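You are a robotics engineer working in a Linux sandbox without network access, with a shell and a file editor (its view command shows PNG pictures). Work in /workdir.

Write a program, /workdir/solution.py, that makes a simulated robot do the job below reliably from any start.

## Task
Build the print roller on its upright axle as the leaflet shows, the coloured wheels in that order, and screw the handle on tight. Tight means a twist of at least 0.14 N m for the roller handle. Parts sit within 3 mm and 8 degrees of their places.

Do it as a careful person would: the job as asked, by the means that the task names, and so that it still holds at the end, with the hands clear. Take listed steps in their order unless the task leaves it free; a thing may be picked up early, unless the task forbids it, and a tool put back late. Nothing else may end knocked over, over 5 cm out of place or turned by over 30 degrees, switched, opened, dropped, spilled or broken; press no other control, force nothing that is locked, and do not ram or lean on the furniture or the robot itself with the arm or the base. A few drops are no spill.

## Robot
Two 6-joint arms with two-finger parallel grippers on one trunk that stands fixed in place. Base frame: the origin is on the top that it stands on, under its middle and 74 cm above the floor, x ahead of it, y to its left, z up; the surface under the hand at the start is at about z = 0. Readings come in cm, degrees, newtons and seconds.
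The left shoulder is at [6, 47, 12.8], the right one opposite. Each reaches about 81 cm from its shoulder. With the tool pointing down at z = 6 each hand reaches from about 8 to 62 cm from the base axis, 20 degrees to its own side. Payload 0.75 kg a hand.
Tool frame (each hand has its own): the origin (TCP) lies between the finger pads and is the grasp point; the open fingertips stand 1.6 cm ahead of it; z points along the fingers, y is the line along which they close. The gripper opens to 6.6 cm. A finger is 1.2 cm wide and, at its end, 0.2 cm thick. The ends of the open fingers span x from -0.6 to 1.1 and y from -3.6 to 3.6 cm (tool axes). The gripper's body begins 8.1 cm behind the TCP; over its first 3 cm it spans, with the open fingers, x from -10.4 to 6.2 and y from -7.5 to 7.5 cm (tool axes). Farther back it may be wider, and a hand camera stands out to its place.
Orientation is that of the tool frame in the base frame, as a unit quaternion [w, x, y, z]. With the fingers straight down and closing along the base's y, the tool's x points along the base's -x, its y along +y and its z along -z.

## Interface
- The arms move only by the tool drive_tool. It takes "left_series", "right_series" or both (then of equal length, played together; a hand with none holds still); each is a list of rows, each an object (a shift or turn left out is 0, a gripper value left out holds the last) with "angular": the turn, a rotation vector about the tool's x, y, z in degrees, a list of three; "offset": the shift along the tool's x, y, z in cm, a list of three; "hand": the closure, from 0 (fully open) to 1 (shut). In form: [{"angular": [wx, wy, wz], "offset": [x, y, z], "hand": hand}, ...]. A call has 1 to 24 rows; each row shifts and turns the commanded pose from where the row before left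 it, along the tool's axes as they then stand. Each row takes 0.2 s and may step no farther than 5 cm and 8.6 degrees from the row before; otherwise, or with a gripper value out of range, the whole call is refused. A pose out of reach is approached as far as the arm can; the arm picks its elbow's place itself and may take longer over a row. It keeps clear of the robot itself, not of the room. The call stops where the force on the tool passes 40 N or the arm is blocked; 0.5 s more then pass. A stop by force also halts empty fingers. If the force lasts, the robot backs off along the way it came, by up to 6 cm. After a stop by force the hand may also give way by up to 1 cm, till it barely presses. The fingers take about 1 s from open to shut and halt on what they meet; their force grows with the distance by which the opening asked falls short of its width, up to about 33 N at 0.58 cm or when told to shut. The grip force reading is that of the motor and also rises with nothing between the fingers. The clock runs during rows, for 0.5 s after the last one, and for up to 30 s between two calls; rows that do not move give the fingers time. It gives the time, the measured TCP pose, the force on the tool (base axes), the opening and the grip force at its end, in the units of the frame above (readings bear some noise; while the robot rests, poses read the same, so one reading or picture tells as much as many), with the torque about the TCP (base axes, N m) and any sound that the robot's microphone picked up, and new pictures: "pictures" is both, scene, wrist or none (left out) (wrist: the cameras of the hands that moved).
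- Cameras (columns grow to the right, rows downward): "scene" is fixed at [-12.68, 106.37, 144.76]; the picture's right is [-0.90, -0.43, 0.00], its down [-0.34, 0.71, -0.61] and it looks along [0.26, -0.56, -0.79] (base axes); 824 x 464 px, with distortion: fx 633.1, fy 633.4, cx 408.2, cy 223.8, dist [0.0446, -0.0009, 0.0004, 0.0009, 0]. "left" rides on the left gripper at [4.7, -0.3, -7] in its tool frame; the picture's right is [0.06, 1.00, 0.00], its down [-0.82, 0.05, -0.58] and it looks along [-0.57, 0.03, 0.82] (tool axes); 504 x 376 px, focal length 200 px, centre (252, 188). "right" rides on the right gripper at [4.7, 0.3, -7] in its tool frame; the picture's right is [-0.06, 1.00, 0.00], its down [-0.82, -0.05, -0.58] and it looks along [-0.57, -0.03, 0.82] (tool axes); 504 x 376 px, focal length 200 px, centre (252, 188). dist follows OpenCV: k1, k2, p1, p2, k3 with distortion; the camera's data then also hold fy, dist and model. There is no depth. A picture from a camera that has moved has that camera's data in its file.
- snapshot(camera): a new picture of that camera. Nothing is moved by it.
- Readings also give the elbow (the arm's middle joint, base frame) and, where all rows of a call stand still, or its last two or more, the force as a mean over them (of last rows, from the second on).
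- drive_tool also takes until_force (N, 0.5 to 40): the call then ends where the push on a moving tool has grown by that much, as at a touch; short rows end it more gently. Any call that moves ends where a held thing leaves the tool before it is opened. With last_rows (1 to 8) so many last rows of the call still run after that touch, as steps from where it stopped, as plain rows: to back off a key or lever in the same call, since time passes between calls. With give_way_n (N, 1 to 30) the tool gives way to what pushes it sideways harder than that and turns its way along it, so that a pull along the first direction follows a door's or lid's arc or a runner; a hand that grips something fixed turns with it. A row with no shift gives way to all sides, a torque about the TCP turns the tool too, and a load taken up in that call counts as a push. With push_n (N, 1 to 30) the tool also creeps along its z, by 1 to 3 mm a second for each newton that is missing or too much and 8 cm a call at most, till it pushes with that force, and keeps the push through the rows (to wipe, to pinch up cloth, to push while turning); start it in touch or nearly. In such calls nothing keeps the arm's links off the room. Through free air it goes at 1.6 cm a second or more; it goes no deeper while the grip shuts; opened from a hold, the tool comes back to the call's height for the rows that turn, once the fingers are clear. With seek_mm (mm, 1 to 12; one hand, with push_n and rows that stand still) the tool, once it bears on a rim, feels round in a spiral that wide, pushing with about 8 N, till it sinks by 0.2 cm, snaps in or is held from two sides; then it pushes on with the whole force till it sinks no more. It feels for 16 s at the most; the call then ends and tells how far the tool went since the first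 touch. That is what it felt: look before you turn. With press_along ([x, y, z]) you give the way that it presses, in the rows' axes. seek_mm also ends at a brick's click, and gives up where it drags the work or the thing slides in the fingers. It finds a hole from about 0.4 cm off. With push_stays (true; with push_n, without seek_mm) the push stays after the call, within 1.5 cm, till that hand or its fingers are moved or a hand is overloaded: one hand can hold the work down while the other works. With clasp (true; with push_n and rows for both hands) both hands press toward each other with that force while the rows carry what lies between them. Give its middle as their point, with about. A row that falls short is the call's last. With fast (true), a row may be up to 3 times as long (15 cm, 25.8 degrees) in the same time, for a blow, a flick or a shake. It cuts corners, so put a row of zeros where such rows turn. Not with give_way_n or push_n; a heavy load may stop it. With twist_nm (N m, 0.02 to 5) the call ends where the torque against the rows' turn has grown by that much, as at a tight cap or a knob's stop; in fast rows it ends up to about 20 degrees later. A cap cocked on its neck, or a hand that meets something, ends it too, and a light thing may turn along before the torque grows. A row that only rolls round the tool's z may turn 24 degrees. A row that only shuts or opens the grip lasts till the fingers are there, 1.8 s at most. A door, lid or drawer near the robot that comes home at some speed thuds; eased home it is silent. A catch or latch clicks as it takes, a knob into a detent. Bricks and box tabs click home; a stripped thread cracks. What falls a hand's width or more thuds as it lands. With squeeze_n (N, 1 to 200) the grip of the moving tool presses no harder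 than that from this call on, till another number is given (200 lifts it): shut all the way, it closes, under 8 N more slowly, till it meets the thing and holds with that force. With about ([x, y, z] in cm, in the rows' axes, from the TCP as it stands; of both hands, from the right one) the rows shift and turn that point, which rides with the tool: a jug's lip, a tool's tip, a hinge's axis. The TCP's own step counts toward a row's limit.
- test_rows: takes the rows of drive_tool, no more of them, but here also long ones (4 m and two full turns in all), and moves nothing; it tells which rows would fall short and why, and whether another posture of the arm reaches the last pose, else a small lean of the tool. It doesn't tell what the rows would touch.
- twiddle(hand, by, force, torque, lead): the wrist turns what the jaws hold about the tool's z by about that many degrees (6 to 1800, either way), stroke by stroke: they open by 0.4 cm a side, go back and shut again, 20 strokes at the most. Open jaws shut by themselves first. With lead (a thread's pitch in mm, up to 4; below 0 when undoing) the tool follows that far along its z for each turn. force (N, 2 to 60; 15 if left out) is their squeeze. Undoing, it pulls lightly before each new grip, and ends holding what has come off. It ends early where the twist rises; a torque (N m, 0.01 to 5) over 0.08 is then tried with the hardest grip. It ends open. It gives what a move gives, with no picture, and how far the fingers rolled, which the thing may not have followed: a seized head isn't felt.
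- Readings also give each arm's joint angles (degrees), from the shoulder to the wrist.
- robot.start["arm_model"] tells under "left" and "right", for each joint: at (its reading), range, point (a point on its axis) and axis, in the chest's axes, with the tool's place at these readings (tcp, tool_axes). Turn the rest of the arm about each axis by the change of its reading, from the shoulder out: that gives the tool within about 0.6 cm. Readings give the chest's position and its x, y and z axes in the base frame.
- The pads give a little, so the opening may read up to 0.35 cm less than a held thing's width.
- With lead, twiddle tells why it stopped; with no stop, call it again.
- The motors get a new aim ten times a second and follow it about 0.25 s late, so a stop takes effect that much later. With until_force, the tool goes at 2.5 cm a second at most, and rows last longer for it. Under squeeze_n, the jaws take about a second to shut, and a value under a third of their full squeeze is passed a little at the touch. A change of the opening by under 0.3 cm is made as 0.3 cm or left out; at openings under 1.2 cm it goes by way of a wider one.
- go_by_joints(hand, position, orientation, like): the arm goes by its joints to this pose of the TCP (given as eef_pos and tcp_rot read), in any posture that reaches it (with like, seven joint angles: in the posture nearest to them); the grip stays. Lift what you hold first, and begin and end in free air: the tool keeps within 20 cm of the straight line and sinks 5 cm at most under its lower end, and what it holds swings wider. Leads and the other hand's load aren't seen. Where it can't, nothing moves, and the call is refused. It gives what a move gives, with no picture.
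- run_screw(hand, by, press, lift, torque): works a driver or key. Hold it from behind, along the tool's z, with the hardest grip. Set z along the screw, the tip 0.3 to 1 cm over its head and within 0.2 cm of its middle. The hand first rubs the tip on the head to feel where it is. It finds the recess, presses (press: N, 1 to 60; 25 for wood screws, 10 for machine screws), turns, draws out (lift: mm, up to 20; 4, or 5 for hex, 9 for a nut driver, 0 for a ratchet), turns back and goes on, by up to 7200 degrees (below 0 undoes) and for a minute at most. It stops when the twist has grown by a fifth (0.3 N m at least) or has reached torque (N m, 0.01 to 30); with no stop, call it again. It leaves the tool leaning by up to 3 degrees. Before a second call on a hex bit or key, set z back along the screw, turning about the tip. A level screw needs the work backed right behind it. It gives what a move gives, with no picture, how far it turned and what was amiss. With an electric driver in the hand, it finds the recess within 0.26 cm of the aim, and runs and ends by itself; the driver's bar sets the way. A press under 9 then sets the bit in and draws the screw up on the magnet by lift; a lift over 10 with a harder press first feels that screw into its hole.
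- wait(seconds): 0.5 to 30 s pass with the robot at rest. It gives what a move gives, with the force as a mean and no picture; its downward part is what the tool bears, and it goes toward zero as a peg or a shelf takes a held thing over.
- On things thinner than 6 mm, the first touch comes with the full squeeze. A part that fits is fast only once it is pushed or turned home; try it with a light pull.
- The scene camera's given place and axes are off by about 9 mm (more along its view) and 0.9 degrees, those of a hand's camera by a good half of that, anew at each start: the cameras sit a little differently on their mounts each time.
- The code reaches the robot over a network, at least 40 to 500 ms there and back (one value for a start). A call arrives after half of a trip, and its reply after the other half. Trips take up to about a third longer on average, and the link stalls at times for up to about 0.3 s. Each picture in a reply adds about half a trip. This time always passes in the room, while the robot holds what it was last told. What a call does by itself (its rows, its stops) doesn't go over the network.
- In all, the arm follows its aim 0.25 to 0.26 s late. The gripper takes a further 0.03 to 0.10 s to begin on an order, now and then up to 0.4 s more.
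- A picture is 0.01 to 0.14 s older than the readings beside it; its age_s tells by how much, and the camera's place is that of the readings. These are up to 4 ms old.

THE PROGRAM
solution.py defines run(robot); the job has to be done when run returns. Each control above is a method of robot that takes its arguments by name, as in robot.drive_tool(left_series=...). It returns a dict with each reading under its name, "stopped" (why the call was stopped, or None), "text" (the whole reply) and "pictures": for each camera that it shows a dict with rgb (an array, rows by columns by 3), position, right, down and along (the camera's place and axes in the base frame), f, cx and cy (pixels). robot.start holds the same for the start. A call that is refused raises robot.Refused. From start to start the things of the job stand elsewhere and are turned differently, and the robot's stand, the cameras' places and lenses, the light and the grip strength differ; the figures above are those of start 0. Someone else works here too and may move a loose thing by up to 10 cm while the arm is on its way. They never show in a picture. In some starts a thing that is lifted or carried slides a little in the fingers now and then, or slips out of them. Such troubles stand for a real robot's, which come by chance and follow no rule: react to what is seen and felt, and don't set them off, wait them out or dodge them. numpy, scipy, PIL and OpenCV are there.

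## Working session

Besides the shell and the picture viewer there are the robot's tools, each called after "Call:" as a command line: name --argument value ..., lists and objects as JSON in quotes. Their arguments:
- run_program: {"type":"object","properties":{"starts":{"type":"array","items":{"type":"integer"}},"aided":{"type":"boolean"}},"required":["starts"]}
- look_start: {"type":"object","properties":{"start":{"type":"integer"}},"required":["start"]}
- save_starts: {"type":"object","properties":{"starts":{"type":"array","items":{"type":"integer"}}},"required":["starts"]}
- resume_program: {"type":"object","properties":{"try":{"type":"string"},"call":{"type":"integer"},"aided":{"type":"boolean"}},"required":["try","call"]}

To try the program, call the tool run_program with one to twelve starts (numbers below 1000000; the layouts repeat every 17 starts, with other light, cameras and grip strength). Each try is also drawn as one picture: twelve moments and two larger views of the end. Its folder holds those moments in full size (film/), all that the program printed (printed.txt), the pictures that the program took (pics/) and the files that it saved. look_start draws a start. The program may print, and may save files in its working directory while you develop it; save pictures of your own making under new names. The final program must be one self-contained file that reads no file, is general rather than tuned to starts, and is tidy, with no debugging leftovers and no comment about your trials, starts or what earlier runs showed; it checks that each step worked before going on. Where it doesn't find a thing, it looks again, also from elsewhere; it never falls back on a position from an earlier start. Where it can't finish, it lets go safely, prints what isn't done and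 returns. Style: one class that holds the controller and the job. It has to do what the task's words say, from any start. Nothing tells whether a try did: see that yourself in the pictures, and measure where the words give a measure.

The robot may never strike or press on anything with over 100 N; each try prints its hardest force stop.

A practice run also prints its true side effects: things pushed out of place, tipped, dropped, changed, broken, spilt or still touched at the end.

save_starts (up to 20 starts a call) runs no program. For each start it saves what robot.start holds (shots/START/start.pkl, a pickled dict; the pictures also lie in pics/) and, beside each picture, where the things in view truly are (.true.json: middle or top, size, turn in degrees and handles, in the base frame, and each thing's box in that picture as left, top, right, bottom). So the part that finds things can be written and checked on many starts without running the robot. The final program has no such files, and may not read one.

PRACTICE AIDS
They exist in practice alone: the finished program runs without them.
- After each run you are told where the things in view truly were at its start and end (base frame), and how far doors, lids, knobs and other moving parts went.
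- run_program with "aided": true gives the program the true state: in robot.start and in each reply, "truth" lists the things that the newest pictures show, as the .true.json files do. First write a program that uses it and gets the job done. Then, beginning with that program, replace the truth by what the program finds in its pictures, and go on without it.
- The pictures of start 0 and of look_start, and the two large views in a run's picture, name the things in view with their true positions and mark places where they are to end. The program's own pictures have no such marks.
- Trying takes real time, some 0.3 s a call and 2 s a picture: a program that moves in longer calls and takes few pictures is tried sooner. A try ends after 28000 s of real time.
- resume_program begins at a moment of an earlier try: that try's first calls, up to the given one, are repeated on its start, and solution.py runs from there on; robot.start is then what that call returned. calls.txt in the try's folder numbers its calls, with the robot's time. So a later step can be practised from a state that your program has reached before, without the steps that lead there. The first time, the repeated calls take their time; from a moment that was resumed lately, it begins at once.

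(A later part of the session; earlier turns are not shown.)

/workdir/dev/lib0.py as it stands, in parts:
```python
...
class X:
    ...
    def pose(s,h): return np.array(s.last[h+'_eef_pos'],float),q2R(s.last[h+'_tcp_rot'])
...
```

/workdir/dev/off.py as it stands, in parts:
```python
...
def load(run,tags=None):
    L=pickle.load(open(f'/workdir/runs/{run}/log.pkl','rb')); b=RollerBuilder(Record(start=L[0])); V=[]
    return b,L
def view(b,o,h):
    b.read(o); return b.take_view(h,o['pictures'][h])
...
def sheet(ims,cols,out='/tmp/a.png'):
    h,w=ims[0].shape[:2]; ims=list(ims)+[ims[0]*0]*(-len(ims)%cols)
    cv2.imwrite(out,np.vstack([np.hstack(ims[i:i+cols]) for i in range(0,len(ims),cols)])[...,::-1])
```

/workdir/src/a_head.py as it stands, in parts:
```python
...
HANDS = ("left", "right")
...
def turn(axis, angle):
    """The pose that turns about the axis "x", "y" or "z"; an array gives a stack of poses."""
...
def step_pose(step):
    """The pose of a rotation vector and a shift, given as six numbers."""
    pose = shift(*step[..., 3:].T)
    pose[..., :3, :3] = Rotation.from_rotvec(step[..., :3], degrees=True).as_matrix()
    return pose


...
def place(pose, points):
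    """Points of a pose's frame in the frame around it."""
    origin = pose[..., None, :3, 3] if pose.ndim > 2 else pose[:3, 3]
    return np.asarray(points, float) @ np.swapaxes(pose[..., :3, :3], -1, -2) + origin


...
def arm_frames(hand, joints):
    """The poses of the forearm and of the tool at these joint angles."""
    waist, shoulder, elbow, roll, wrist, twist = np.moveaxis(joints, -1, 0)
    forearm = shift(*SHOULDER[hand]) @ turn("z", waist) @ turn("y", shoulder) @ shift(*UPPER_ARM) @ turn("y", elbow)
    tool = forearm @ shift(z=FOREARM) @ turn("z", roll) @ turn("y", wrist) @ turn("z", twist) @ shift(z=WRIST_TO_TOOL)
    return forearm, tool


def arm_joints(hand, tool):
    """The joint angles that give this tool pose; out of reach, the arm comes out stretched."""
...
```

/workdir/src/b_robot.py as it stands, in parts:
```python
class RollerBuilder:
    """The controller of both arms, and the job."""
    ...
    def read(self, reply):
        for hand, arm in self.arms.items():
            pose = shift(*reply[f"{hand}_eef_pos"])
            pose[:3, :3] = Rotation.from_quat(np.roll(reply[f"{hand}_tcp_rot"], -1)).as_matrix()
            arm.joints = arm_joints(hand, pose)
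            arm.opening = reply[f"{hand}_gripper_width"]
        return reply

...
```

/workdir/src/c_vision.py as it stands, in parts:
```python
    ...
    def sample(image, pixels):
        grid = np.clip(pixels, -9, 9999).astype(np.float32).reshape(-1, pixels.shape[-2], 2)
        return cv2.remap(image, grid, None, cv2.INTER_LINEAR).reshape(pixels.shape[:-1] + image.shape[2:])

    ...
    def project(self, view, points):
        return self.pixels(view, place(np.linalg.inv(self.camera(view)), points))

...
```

```bash
cd /workdir; d=$(ls -d runs/* | tail -1); echo $d; cut -c1-260 $d/out.txt | head -90
```

```text
runs/005_start0
[3]    follow right 40 t 9.6 miss [-1.9  -0.96  0.53  1.35 -0.45 -1.67] xyz [-0.18 -0.23  0.05] F [2.7, -0.2, 1.5] w 6.6 course [0 0 1 0 0 0]
[5]    follow left 17 t 13.9 miss [ 0.35 -0.54 -0.01 -0.16 -0.13  0.46] xyz [-0.05  0.09  0.19] F [3.0, -1.5, 2.7] w 6.6 course [1 0 1 1 0 1]
[8]    follow left 26 t 20.8 miss [0.   0.32 0.29 0.22 0.12 0.01] xyz [ 0.    0.09 -0.34] F [-4.0, 2.7, -2.5] w 6.6 course [0 1 0 1 1 0]
[10]    follow left 19 t 25.6 miss [-0.14  0.45 -0.03  0.16  0.26 -0.39] xyz [-0.01 -0.05 -0.25] F [1.6, -3.6, 2.4] w 6.6 course [0 0 1 1 0 1]
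[12]    follow left 18 t 30.2 miss [-0.59 -0.43 -0.07  0.39  0.2  -0.77] xyz [-0.18  0.04  0.22] F [1.7, -2.8, 1.4] w 6.6 course [1 0 1 0 0 1]
[15]    follow left 25 t 37.0 miss [ 0.61  0.2  -0.1  -0.74  0.2   0.67] xyz [ 0.08  0.09 -0.02] F [-4.0, 0.8, -2.5] w 6.6 course [1 1 0 0 1 1]
[17]    follow left 16 t 41.3 miss [ 0.07  0.16 -0.03  0.2   0.04  0.2 ] xyz [ 0.11  0.06 -0.11] F [-3.5, 3.5, -3.6] w 6.6 course [0 1 0 1 1 1]
[19]    follow left 21 t 46.4 miss [ 0.22  0.26 -0.07 -0.25 -0.32  0.13] xyz [ 0.19 -0.06 -0.09] F [4.0, -2.8, 2.6] w 6.6 course [1 0 1 1 0 1]
[22]    follow left 39 t 55.9 miss [ 0.86 -0.29  0.19 -0.49 -0.2   1.28] xyz [-0.03  0.14 -0.  ] F [3.5, -0.9, 2.4] w 6.6 course [1 0 1 1 0 0]
[24]    follow right 10 t 58.8 miss [-1.84 -0.1   0.52  0.7  -0.35 -1.63] xyz [ 0.09 -0.37 -0.25] F [-1.0, -0.4, -1.8] w 6.6 course [1 1 0 0 1 1]
[27]    follow right 26 t 65.7 miss [ 0.01  0.29 -0.3  -0.42  0.5   0.24] xyz [ 0.05 -0.12 -0.01] F [-4.5, -2.8, -2.8] w 6.6 course [1 1 0 0 1 1]
[29]    follow right 19 t 70.5 miss [ 0.62 -0.04 -0.16 -0.65  0.31  0.64] xyz [-0.14  0.09  0.19] F [2.9, 3.3, 2.9] w 6.6 course [1 0 1 0 0 0]
[31]    follow right 18 t 75.1 miss [ 0.59 -0.63 -0.03 -0.2   0.07  0.85] xyz [-0.24 -0.02  0.3 ] F [1.9, 2.9, 1.9] w 6.6 course [0 0 1 1 0 0]
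[34]    follow right 25 t 81.8 miss [-0.69 -0.    0.42  1.11 -0.04 -0.97] xyz [-0.06 -0.06 -0.15] F [-3.2, -0.8, -2.2] w 6.6 course [0 1 0 1 1 0]
[36]    follow right 17 t 86.2 miss [-0.24 -0.03  0.08  0.16 -0.1  -0.04] xyz [ 0.1  -0.08 -0.01] F [-4.5, -4.3, -3.4] w 6.6 course [1 1 0 0 1 0]
[38]    follow right 21 t 91.4 miss [-0.4   0.38  0.15  0.38 -0.34 -0.3 ] xyz [ 0.18  0.01 -0.26] F [3.0, 1.5, 2.0] w 6.6 course [0 0 1 0 0 0]
[38] survey 9 53 [0.16 0.34 0.51] [ 0.47  0.04 -0.05 -1.1   3.55 -0.64  0.4   0.2   0.32 -0.23 -0.63  1.1   0.56  0.05 -0.05] [-0.18  0.2   0.04 -0.53  0.72  1.58 -0.33  0.14  0.34 -0.44  0.04  0.18 -0.56 -0.05 -0.12]
[41]    follow right 39 t 106.4 miss [-1.3  -0.68  0.51  0.68 -0.2  -1.28] xyz [-0.19 -0.27 -0.04] F [2.7, 1.1, 2.3] w 6.6 course [0 0 1 0 0 1]
[43]    follow left 20 t 111.3 miss [-0.2  -0.3   0.18  0.45  0.06 -0.27] xyz [-0.02  0.16  0.02] F [-2.1, 2.1, -2.3] w 6.6 course [0 1 0 1 1 0]
[46]    follow left 26 t 118.3 miss [-0.46  0.08  0.04 -0.01 -0.24 -0.32] xyz [-0.12 -0.29 -0.08] F [-2.3, 2.3, -2.3] w 6.6 course [1 1 0 0 1 0]
[48]    follow left 20 t 123.3 miss [-0.6   0.71  0.26  0.53  0.19 -0.75] xyz [-0.17 -0.18 -0.48] F [1.9, -5.4, 2.3] w 6.6 course [0 0 1 1 0 1]
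[49] TEST left hand would fall short: row 5, 6, 7, 8, 9 (row 5: the arm would meet the robot's body; short by 2.1 cm and 10.0 degrees; no clear posture reaches the last pose from here; it does with the tool turned by [-12.0, 5.0, -8.0] degrees about the base a
[50] TEST left hand would fall short: row 5, 6, 7, 8, 9 (row 5: the arm would meet the robot's body; short by 2.1 cm and 10.0 degrees; no clear posture reaches the last pose from here; it does with the tool turned by [-12.0, 5.0, -8.0] degrees about the base a
[51] TEST left hand would fall short: row 5, 6, 7, 8, 9 (row 5: the arm would meet the robot's body; short by 2.1 cm and 10.0 degrees; no clear posture reaches the last pose from here; it does with the tool turned by [-12.0, 5.0, -8.0] degrees about the base a
[52] TEST left hand would fall short: row 5, 6, 7, 8, 9 (row 5: the arm would meet the robot's body; short by 2.1 cm and 10.0 degrees; no clear posture reaches the last pose from here; it does with the tool turned by [-12.0, 5.0, -8.0] degrees about the base a
[52] station skipped left [18. 22. 26.]
[55]    follow left 31 t 132.0 miss [-0.12 -0.25  0.05  0.08 -0.12  0.07] xyz [-0.05 -0.02  0.12] F [1.7, -1.3, 1.2] w 6.6 course [1 0 1 0 0 1]
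[57]    follow left 18 t 136.5 miss [ 0.13  0.13 -0.03  0.04  0.22 -0.06] xyz [ 0.07  0.1  -0.09] F [-4.0, 4.3, -2.9] w 6.6 course [0 1 0 1 1 1]
[59]    follow left 20 t 141.5 miss [ 0.28 -0.09 -0.24 -0.36 -0.09  0.45] xyz [ 0.08 -0.04  0.17] F [3.1, -2.6, 1.8] w 6.6 course [1 0 1 1 1 1]
[62]    follow left 35 t 150.2 miss [ 1.1  -0.38  0.14 -0.65 -0.21  1.12] xyz [-0.03  0.16  0.06] F [2.6, -0.6, 2.2] w 6.6 course [1 0 1 1 0 0]
[64]    follow right 19 t 155.0 miss [ 0.   -0.5   0.07 -0.37 -0.18  0.27] xyz [ 0.04 -0.14  0.15] F [-1.9, -2.6, -2.8] w 6.6 course [1 1 0 0 1 1]
[67]    follow right 26 t 161.9 miss [ 0.57  0.23 -0.16  0.41 -0.07  0.3 ] xyz [-0.23  0.48 -0.1 ] F [-3.4, -3.3, -2.9] w 6.6 course [0 1 0 1 1 1]
[69]    follow right 19 t 166.7 miss [ 0.7   0.79 -0.44 -0.99  0.15  0.84] xyz [-0.02  0.39 -0.13] F [1.6, 5.0, 1.6] w 6.6 course [1 0 1 0 0 0]
[70] TEST right hand would fall short: row 6, 7, 8, 9 (row 6: the arm would meet the robot's body; short by 1.9 cm and 9.0 degrees; no clear posture reaches the last pose from here; it does with the tool turned by [-6.0, 14.0, 0.0] degrees about the base axes)
[71] TEST right hand would fall short: row 6, 7, 8, 9 (row 6: the arm would meet the robot's body; short by 1.9 cm and 9.0 degrees; no clear posture reaches the last pose from here; it does with the tool turned by [-6.0, 14.0, 0.0] degrees about the base axes)
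[72] TEST right hand would fall short: row 6, 7, 8, 9 (row 6: the arm would meet the robot's body; short by 1.9 cm and 9.0 degrees; no clear posture reaches the last pose from here; it does with the tool turned by [-6.0, 14.0, 0.0] degrees about the base axes)
[73] TEST right hand would fall short: row 5, 6, 7, 8, 9 (row 5: the arm would meet the robot's body; short by 0.6 cm and 3.0 degrees; no clear posture reaches the last pose from here; it does with the tool turned by [-6.0, 14.0, 0.0] degrees about the base ax
[73] station skipped right [ 18. -22.  26.]
[76]    follow right 31 t 175.3 miss [-0.04  0.28 -0.12  0.14  0.24 -0.61] xyz [ 0.    0.03 -0.11] F [3.1, 1.4, 1.5] w 6.6 course [0 0 1 1 0 0]
[78]    follow right 18 t 180.0 miss [-0.01  0.11  0.12 -0.41  0.05  0.21] xyz [ 0.1  -0.11 -0.17] F [-4.0, -2.9, -3.0] w 6.6 course [1 1 0 0 1 0]
[80]    follow right 20 t 185.0 miss [-0.11 -0.31  0.36  0.27 -0.17 -0.21] xyz [-0.12 -0.02 -0.02] F [2.4, 2.0, 2.5] w 6.6 course [0 0 1 0 1 0]
[80] survey 9 80 [0.24 0.46 0.69] [ 0.39  0.04 -0.07 -1.1   3.66 -0.7   0.37  0.19  0.32 -0.22 -0.63  1.1   0.51  0.   -0.08] [-0.14  0.08 -0.14 -0.46  0.91  1.45 -0.34  0.17  0.29 -0.44  0.04  0.17 -0.51 -0.   -0.3 ]
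[83]    follow right 35 t 201.8 miss [-1.16 -0.45  0.03  0.88 -0.3  -0.83] xyz [-0.   -0.12  0.16] F [2.6, -0.4, 1.4] w 6.6 course [0 0 1 0 0 1]
[85]    follow left 6 t 203.8 miss [ 0.84 -0.13  0.11 -0.74 -0.07  0.79] xyz [-0.02  0.05 -0.01] F [-2.0, 0.4, -3.5] w 6.6 course [0 1 0 0 1 1]
[88]    follow left 27 t 210.9 miss [-0.49  0.25 -0.2   0.5   0.09 -0.27] xyz [ 0.01 -0.18 -0.04] F [-2.5, 2.4, -2.2] w 6.6 course [0 1 0 1 1 0]
[90]    follow left 19 t 215.7 miss [-0.2   0.23  0.29  0.14 -0.15 -0.4 ] xyz [-0.04 -0.08 -0.3 ] F [2.7, -2.9, 1.8] w 6.6 course [0 0 1 1 0 1]
[92]    follow left 19 t 220.4 miss [ 0.24 -0.44 -0.26 -0.02  0.33  0.53] xyz [-0.05  0.15  0.31] F [2.7, -2.8, 1.7] w 6.6 course [1 0 1 0 1 1]
[94]    follow left 22 t 225.8 miss [-0.08 -0.22  0.28 -0.12 -0.37 -0.18] xyz [-0.03 -0.09 -0.  ] F [-3.7, 0.7, -2.0] w 6.6 course [1 1 0 1 1 1]
[96]    follow left 15 t 229.9 miss [-0.42  0.24 -0.29  0.65  0.3  -0.53] xyz [-0.05 -0.08 -0.04] F [-4.5, 4.0, -3.4] w 6.6 course [0 1 0 1 1 1]
[100]    follow left 71 t 246.4 miss [ 0.21  0.71 -0.32 -0.23  0.13  0.42] xyz [ 0.22 -0.04 -0.19] F [4.0, -2.1, 2.8] w 6.6 course [1 0 1 1 0 0]
[103]    follow left 32 t 254.7 miss [ 0.73 -0.49  0.25 -0.46 -0.22  0.78] xyz [-0.09  0.11  0.03] F [1.8, -0.3, 1.5] w 6.6 course [1 0 1 1 0 1]
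[105]    follow right 6 t 256.8 miss [-1.29 -0.07  0.2   0.89  0.16 -1.36] xyz [-0.09 -0.2  -0.08] F [-3.0, -0.4, -2.6] w 6.6 course [1 1 0 1 1 0]
[108]    follow right 27 t 263.8 miss [ 0.46  0.04 -0.15 -0.16  0.34  0.64] xyz [-0.17  0.21  0.06] F [-4.5, -3.8, -2.3] w 6.6 course [1 1 0 0 1 1]
[110]    follow right 19 t 268.6 miss [ 0.34  0.4  -0.32 -0.21  0.19  0.51] xyz [-0.    0.21 -0.05] F [2.9, 3.7, 1.8] w 6.6 course [1 0 1 0 0 0]
[112]    follow right 19 t 273.4 miss [ 0.25 -0.31 -0.17 -0.35  0.2   0.21] xyz [-0.09 -0.06  0.2 ] F [2.0, 2.6, 2.6] w 6.6 course [0 0 1 1 1 0]
[114]    follow right 22 t 278.8 miss [-0.22  0.27 -0.11  0.26 -0.06 -0.34] xyz [ 0.14 -0.02 -0.09] F [-3.9, 0.3, -2.5] w 6.6 course [0 1 0 0 1 0]
[116]    follow right 15 t 282.9 miss [ 0.07  0.08 -0.37 -0.48 -0.07  0.45] xyz [0.17 0.   0.11] F [-2.8, -1.6, -2.8] w 6.6 course [1 1 0 0 1 0]
[120]    follow right 71 t 299.6 miss [-0.08  0.56  0.14  0.34 -0.13 -0.41] xyz [ 0.12  0.11 -0.36] F [4.6, 0.8, 1.9] w 6.6 course [0 0 1 0 0 1]
[120] survey 9 85 [0.23 0.45 0.99] [ 0.27 -0.01  0.08 -1.07  3.51 -0.73  0.41  0.25  0.29 -0.22 -0.64  1.1   0.48  0.04 -0.  ] [-0.06  0.01  0.13 -0.46  0.69  1.39 -0.32  0.2   0.3  -0.43  0.03  0.17 -0.48 -0.04 -0.15]
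[120] axle [30.28  2.79] 0.52 0.79 leaflet [55.86 21.73] 0.74 0.9 [4.38 0.   0.   0.   0.   0.38 0.   0.   0.   0.   5.09 0.   0.   0.   0.   0.33]
[123]    follow right 39 t 320.1 miss [ 0.49  0.51 -0.8  -1.09  0.53  0.2 ] xyz [-0.04  0.14  0.02] F [-2.3, -7.5, -2.6] w 6.6 course [1 1 0 0 0 0]
[125]    follow right 10 t 323.1 miss [ 0.57 -0.08  0.18 -0.9   0.02  0.39] xyz [-0.23  0.05 -0.03] F [-2.7, -6.0, -2.9] w 6.6 course [0 1 0 1 1 0]
[127]    follow right 10 t 326.1 miss [-0.04  1.47 -1.04 -0.09  0.24 -0.15] xyz [ 0.26  0.3  -0.81] F [3.4, 5.4, 1.9] w 6.6 course [0 0 1 1 0 0]
[130]    follow right 36 t 335.0 miss [-1.62 -1.    0.72  0.81 -0.23 -0.4 ] xyz [-0.29 -0.35 -0.05] F [2.9, -0.1, 1.1] w 6.6 course [0 0 1 0 1 1]
[133]    follow left 32 t 343.0 miss [-0.34  0.31 -0.29  0.33  0.36 -0.62] xyz [-0.16 -0.09 -0.13] F [-2.7, 5.9, -2.7] w 6.6 course [0 1 0 0 0 1]
[135]    follow left 9 t 345.8 miss [-0.3   1.21  0.27  0.87 -0.12 -0.41] xyz [ 0.1  -0.1  -1.19] F [3.1, -4.2, 0.4] w 6.6 course [0 0 1 1 0 0]
[137]    follow left 9 t 348.6 miss [-0.22  0.09  0.01  0.2   0.39 -0.14] xyz [-0.15  0.05 -0.09] F [-2.3, 5.7, -2.7] w 6.6 course [0 1 0 1 1 0]
[137] shaft 0.46 0.5 [30.26  2.82] 0.78 0.1 [0.15 0.25 0.39 0.08 0.39 0.29]
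[138] choose yellow wheel [44.08  6.08] left cost 0.01 joints [-46.88  45.69  59.08  -1.75  68.68  44.03] pitch -4.0
[140]    follow left 26 t 356.6 miss [-0.13  0.12 -0.37 -0.02  0.34  0.02] xyz [-0.09 -0.1   0.08] F [-1.8, 2.4, -0.1] w 6.6 course [0 1 0 0 0 1]
[140] before pick 0.19 0.0 1.0 moved [0.   0.   8.48 0.2  0.06 0.  ]
[140] Traceback (most recent call last):
  File "solution.py", line 974, in run
    b.build()
    ~~~~~~~^^
  File "solution.py", line 930, in build
    self.add_disc(wheel)
    ~~~~~~~~~~~~~^^^^^^^
  File "solution.py", line 923, in add_disc
    self.pick(part, *choice)
    ~~~~~~~~~^^^^^^^^^^^^^^^
  File "solution.py", line 864, in pick
    raise Trouble(f"the {part.kind} is not where it was")
<run_path>.Trouble: the yellow wheel is not where it was

[140] cpu 29.75
```

```bash
cd /workdir; cat >> dev/off.py <<'E'
def stream(run):
    L=[]
    with open(f'/workdir/runs/{run}/log.pkl','rb') as f:
        while True:
            try: L.append(pickle.load(f))
            except EOFError: return L
def state(run,name='end'):
    L=stream(run); b=RollerBuilder(Record(start=L[0])); s=pickle.load(open(f'/workdir/runs/{run}/state_{name}.pkl','rb'))
    for k in ('arms','parts','stack','axle','leaflet'): setattr(b,k,s[k])
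    return b,L
E
cat > /tmp/t.py <<'E'
exec(open('/workdir/dev/off.py').read())
L=stream('005_start0'); b=RollerBuilder(Record(start=L[0]))
for h in HANDS:
    b.read(L[0]); aim=arm_frames(h,b.arms[h].joints)[1]; D=[]; qprev=b.arms[h].joints
    for o in L[1:]:
        if o['call']=='drive_tool' and h+'_series' in o['args']:
            A=[aim]
            for r in o['args'][h+'_series']: aim=aim@step_pose(np.r_[r.get('angular',[0,0,0]),r.get('offset',[0,0,0])]); A.append(aim)
            b.read(o); q=b.arms[h].joints
            if np.abs(A[-1]-A[-2]).max()<1e-9:
                Q=arm_joints(h,np.array(A)); d=np.diff(Q,axis=0); course=np.array([np.sign(d[np.abs(d[:,j])>.01,j][-1]) if (np.abs(d[:,j])>.01).any() else 0 for j in range(6)])
                D.append((aim,q,course,o['n'],q-qprev,o[h+'_force']))
            qprev=q
    A,Q,C,N,M,F=(np.array(x) for x in zip(*D))
    def res(x): return (arm_joints(h,step_pose(x[:6])@A)-Q-C*x[6:12]-x[12:18])
    r=least_squares(lambda x:np.r_[res(x).ravel(),x[12:]*.5],np.zeros(18),loss='soft_l1',f_scale=.2); print(h,r.x, res(r.x).std(0))
    lag=arm_joints(h,step_pose(r.x[:6])@A)-Q
    for n,q,l,c,m in zip(N,Q,lag,C,M): print(n,q.round(0),'lag',l,c,'moved',m.round(0))
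b,L=state('005_start0')
ims=[]
for o in L:
    for h in HANDS:
        if o['call']=='drive_tool' and h in o.get('pictures',{}) and o['n']<40:
            v=view(b,o,h); board=b.leaflet.pose@turn('x',60); g=np.array([[(x,y,0) for x in np.arange(-22,22,.125)] for y in np.arange(31,-1,-.125)])
            uv=b.project(v,place(board,g.reshape(-1,3)).reshape(g.shape)); im=b.sample(v.rgb,uv)*(.5+.5*(b.sample(v.free,uv)>0))[...,None]
            if (b.sample(v.free,uv)>0).mean()>.1: ims.append(np.uint8(im))
sheet(ims,4)
E
python3 /tmp/t.py
```

```text
left [-0.7  -0.61  0.01  0.16 -0.22  0.47  0.13  0.71  0.44  0.06  0.13  0.26 -0.   -0.88 -0.16 -0.18 -0.14 -0.12] [0.15 0.36 0.18 0.17 0.18 0.22]
5 [-24. -34. 115.   3.  95. -33.] lag [ 0.42 -1.35  0.42 -0.04 -0.3   0.26] [ 1. -1.  1.  1. -1.  1.] moved [ 13. -29.  39.   3. -15.   4.]
8 [ -34.    7.   76.    6.  103. -133.] lag [-0.   -0.04 -0.67 -0.09  0.12 -0.11] [-1.  1. -1.  1.  1. -1.] moved [-0.  0. -0. -0.  0. -0.]
10 [-61.  -6.  95.  23.  84. -72.] lag [-0.22 -1.97  0.35  0.28 -0.45  0.03] [-1. -1.  1.  1. -1.  1.] moved [-27. -13.  18.  17. -19.  61.]
12 [-60. -35. 119.   7.  72. -15.] lag [ 0.14 -1.42  0.47 -0.3  -0.68  0.52] [ 1. -1.  1. -1. -1.  1.] moved [  1. -29.  24. -16. -12.  56.]
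15 [-20.  -5.  93. -12.  88.  70.] lag [ 0.08 -0.08 -0.44 -0.25  0.01  0.22] [0. 0. 0. 0. 0. 0.] moved [-0.  0. -0.  0.  0. -0.]
17 [-45.  16.  63.  -5. 102.  94.] lag [-0.14 -0.25 -0.52 -0.15  0.01 -0.06] [-1.  1. -1.  1.  1.  1.] moved [-25.  21. -30.   7.  13.  24.]
19 [-23. -14.  97.  -2.  99. 155.] lag [ 0.12 -1.78  0.53 -0.19 -0.29  0.24] [ 1. -1.  1.  1. -1.  1.] moved [ 23. -30.  34.   3.  -2.  61.]
22 [ -9. -36. 116.   1.  90.  -9.] lag [-0.04 -1.33  0.36 -0.13 -0.23 -0.62] [ 1. -1.  1.  1. -1. -1.] moved [  5.  -8.   7.   1.  -4. -62.]
43 [-48. -35. 116.  10.  94. -77.] lag [-0.25  0.08 -0.62  0.03 -0.11 -0.46] [-1.  1. -1.  1.  1. -1.] moved [-38.   1.  -1.   9.   5. -69.]
46 [ -42.    9.   73.    5.  106. -162.] lag [ 0.2  -0.07 -0.68 -0.2   0.2  -0.1 ] [ 1.  1. -1. -1.  1. -1.] moved [-0.  0. -0.  0. -0. -0.]
48 [ -72.    5.   84.   29.   95. -100.] lag [-0.02 -2.16  0.02 -0.   -0.26  0.39] [-1. -1.  1.  1. -1.  1.] moved [-30.  -5.  11.  24. -11.  61.]
55 [-31. -13. 101.  -9.  75.  39.] lag [ 0.42 -1.7   0.12 -0.58 -0.23  0.51] [ 1. -1.  1. -1. -1.  1.] moved [ 4. -2.  2. -4. -2. 13.]
57 [-51.  15.  65.  -7.  93.  66.] lag [-0.14 -0.17 -0.67 -0.14 -0.08  0.3 ] [-1.  1. -1.  1.  1.  1.] moved [-20.  27. -36.   1.  18.  27.]
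59 [-31. -16.  99.  -5.  97. 125.] lag [ 0.15 -1.69  0.39 -0.11  0.05  0.13] [ 1. -1.  1.  1.  1.  1.] moved [ 20. -30.  33.   2.   4.  59.]
62 [-10. -37. 117.   2.  87.  -9.] lag [-0.13 -1.22  0.22 -0.08 -0.14 -0.46] [ 1. -1.  1.  1. -1. -1.] moved [  6.  -7.   6.   2.  -3. -41.]
85 [-11. -32. 113.   0.  90.   3.] lag [-0.28  0.11 -0.65 -0.15  0.06 -0.06] [-1.  1. -1. -1.  1.  1.] moved [-0.  6. -4. -2.  3. 11.]
88 [ -30.    6.   77.    9.   96. -105.] lag [ 0.01 -0.28 -0.5  -0.32 -0.04 -0.22] [-1.  1. -1.  1.  1. -1.] moved [-0.  1. -1.  0.  0. -2.]
90 [-51. -13. 102.  16.  69. -40.] lag [-0.22 -1.69 -0.1   0.13  0.02 -0.13] [-1. -1.  1.  1. -1.  1.] moved [-21. -19.  25.   7. -27.  65.]
92 [-36. -36. 118. -12.  72.  33.] lag [-0.21 -1.19  0.29 -0.16 -0.33 -0.4 ] [ 1. -1.  1. -1.  1.  1.] moved [ 15. -23.  17. -29.   2.  73.]
94 [-15.   0.  86. -11.  91.  97.] lag [ 0.15  0.1  -0.8  -0.27  0.31  0.05] [ 1.  1. -1.  1.  1.  1.] moved [ 21.  36. -32.   1.  19.  64.]
96 [-41.  17.  61.  -3. 101. 121.] lag [ 0.16 -0.3  -0.51 -0.55 -0.13  0.21] [-1.  1. -1.  1.  1.  1.] moved [-26.  17. -25.   8.  10.  24.]
100 [ -17.  -11.   94.    1.   96. -175.] lag [ 0.15 -1.94  0.53 -0.31 -0.28 -0.47] [ 1. -1.  1.  1. -1. -1.] moved [  8.  -9.  10.   1.  -1. -92.]
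103 [-10. -37. 117.   2.  87.  -9.] lag [ 0.08 -1.12  0.22 -0.22 -0.07  0.13] [ 1. -1.  1.  1. -1.  1.] moved [ 1. -3.  3.  0. -1. 20.]
133 [-59.  21.  64.  -6.  82.  38.] lag [-0.19 -0.5  -0.37 -0.17 -0.38  0.12] [-1.  1. -1. -1. -1.  1.] moved [-6.  7. -7. -1. -1.  6.]
135 [-62.  20.  68.   2.  78.  -0.] lag [-0.15 -2.55 -0.16 -0.15 -0.15 -0.5 ] [-1. -1.  1.  1. -1. -1.] moved [ -4.  -1.   4.   8.  -4. -38.]
137 [-66.  21.  64.   9.  83. -39.] lag [-0.15 -0.46 -0.47  0.15 -0.37 -0.49] [-1.  1. -1.  1.  1. -1.] moved [ -4.   1.  -4.   7.   4. -38.]
140 [-47.  43.  51.  -2.  80.  44.] lag [ 0.   -0.57 -0.19 -0.27 -0.5  -0.01] [ 0.  1.  0.  0. -1.  1.] moved [-0.  0. -0. -0. -0.  0.]
right [ 1.3  -0.77 -0.14  0.26  0.52  0.93  0.2   0.71  0.43  0.13  0.21  0.25 -0.   -0.8  -0.51  0.1   0.09  0.03] [0.21 0.45 0.22 0.19 0.19 0.28]
3 [  8. -37. 117.  -0.  89.   8.] lag [ 0.04 -1.11 -0.07 -0.16  0.    0.16] [-1. -1.  1. -1. -1. -1.] moved [-18. -23.  28.   0.  -9. -18.]
24 [ 22. -34. 115.  -2.  95.  32.] lag [ 1.01  0.08 -0.82 -0.44  0.46  1.1 ] [ 1.  1. -1. -1.  1.  1.] moved [14.  3. -2. -2.  5. 24.]
27 [ 34.   7.  76.  -6. 103. 133.] lag [ 0.24 -0.28 -0.57 -0.04 -0.02  0.24] [ 1.  1. -1. -1.  1.  1.] moved [ 0.  0. -1. -0.  0.  0.]
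29 [ 61.  -6.  94. -23.  84.  72.] lag [ 0.16 -1.79 -0.13 -0.25 -0.26 -0.12] [ 1. -1.  1. -1. -1. -1.] moved [ 27. -13.  19. -17. -19. -61.]
31 [ 60. -36. 119.  -6.  72.  15.] lag [-0.04 -1.19  0.04  0.22 -0.48 -0.53] [-1. -1.  1.  1. -1. -1.] moved [ -2. -29.  24.  17. -12. -57.]
34 [ 20.  -5.  93.  12.  88. -70.] lag [-0.18 -0.11 -0.93  0.26  0.23 -0.14] [0. 0. 0. 0. 0. 0.] moved [ 0.  0. -0.  0.  0. -0.]
36 [ 45.  16.  63.   5. 101. -94.] lag [ 0.27 -0.15 -1.23 -0.17  0.35 -0.12] [ 1.  1. -1. -1.  1. -1.] moved [ 25.  21. -30.  -7.  13. -24.]
38 [  22.  -14.   97.    2.   99. -155.] lag [-0.19 -1.71 -0.03  0.02 -0.02 -0.42] [-1. -1.  1. -1. -1. -1.] moved [-23. -29.  34.  -4.  -2. -62.]
41 [  9. -36. 116.  -1.  89.   7.] lag [ 0.1  -0.79 -0.4  -0.01  0.05  0.5 ] [-1. -1.  1. -1. -1.  1.] moved [-5. -8.  7. -1. -4. 60.]
64 [ 45. -34. 114.  -9.  96.  74.] lag [ 0.4   0.29 -0.97 -0.43  0.25  0.61] [ 1.  1. -1. -1.  1.  1.] moved [36.  2. -1. -8.  7. 67.]
67 [ 41.  11.  70.  -3. 109. 160.] lag [-0.19 -0.06 -1.    0.04  0.48  0.36] [-1.  1. -1.  1.  1.  1.] moved [-0.  0. -0.  0.  0.  0.]
69 [ 70.   5.  82. -28.  97.  98.] lag [ 0.19 -1.94 -0.32 -0.2   0.16 -0.48] [ 1. -1.  1. -1. -1. -1.] moved [ 30.  -6.  12. -25. -12. -62.]
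76 [ 30. -10.  99.  11.  79. -42.] lag [-0.27 -1.92  0.02  0.38 -0.26 -0.16] [-1. -1.  1.  1. -1. -1.] moved [ -4.  -2.   2.   4.  -2. -13.]
78 [ 50.  16.  63.   9.  97. -68.] lag [ 0.15 -0.07 -1.33  0.15  0.46 -0.08] [ 1.  1. -1. -1.  1. -1.] moved [ 21.  26. -36.  -2.  18. -26.]
80 [  30.  -14.   97.    7.  100. -127.] lag [-0.29 -1.53 -0.35  0.16  0.53 -0.31] [-1. -1.  1. -1.  1. -1.] moved [-20. -30.  35.  -2.   3. -59.]
83 [  9. -35. 115.  -0.  89.   8.] lag [-0.2  -0.99 -0.13  0.06  0.02  0.05] [-1. -1.  1. -1. -1.  1.] moved [-6. -6.  5. -2. -3. 41.]
105 [  9. -30. 112.   1.  93.  -4.] lag [ 0.42  0.2  -0.97  0.05  0.3   0.35] [ 1.  1. -1.  1.  1. -1.] moved [  0.   6.  -4.   2.   4. -12.]
108 [ 29.   8.  74.  -8. 100. 104.] lag [-0.02 -0.02 -0.98  0.01  0.03  0.07] [ 1.  1. -1. -1.  1.  1.] moved [ 0.  0. -1. -0.  0.  2.]
110 [ 49. -12.  99. -14.  72.  38.] lag [ 0.16 -1.75 -0.08 -0.37 -0.22  0.04] [ 1. -1.  1. -1. -1. -1.] moved [ 20. -19.  25.  -7. -28. -66.]
112 [ 34. -34. 117.  14.  75. -35.] lag [-0.46 -1.29  0.16  0.47 -0.08 -0.57] [-1. -1.  1.  1.  1. -1.] moved [-15. -22.  18.  28.   2. -73.]
114 [ 14.   3.  83.  13.  95. -98.] lag [-0.23 -0.15 -0.75  0.11  0.13 -0.2 ] [-1.  1. -1. -1.  1. -1.] moved [-20.  36. -34.  -1.  20. -63.]
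116 [  40.   19.   58.    4.  105. -122.] lag [ 0.09 -0.27 -0.79  0.11  0.22 -0.27] [ 1.  1. -1. -1.  1. -1.] moved [ 26.  16. -25.  -8.  10. -24.]
120 [ 16.  -9.  93.   1.  99. 174.] lag [-0.43 -1.81  0.03  0.15 -0.05  0.28] [-1. -1.  1. -1. -1.  1.] moved [-8. -9. 11. -1. -2. 92.]
123 [ 69.  31.  48. -12.  86.  37.] lag [ 0.05 -0.52 -0.67  0.01 -0.17 -0.18] [ 1.  1. -1. -1. -1. -1.] moved [ 19.  15. -16.  -5.  -4. -47.]
125 [64. 33. 44. -0. 90. -1.] lag [-0.25 -0.28 -1.29  0.33  0.48 -0.49] [-1.  1. -1.  1.  1. -1.] moved [ -5.   2.  -4.  12.   4. -39.]
127 [ 59.  32.  48.  12.  86. -41.] lag [-0.09 -3.06  0.29  0.07 -0.38 -0.2 ] [-1. -1.  1.  1. -1. -1.] moved [ -5.  -0.   3.  12.  -4. -40.]
130 [  9. -36. 116.  -0.  89.   8.] lag [-0.17 -1.   -0.17  0.23  0.24 -0.11] [-1. -1.  1. -1.  1.  1.] moved [-12. -16.  16.  -2.   0.  11.]
```

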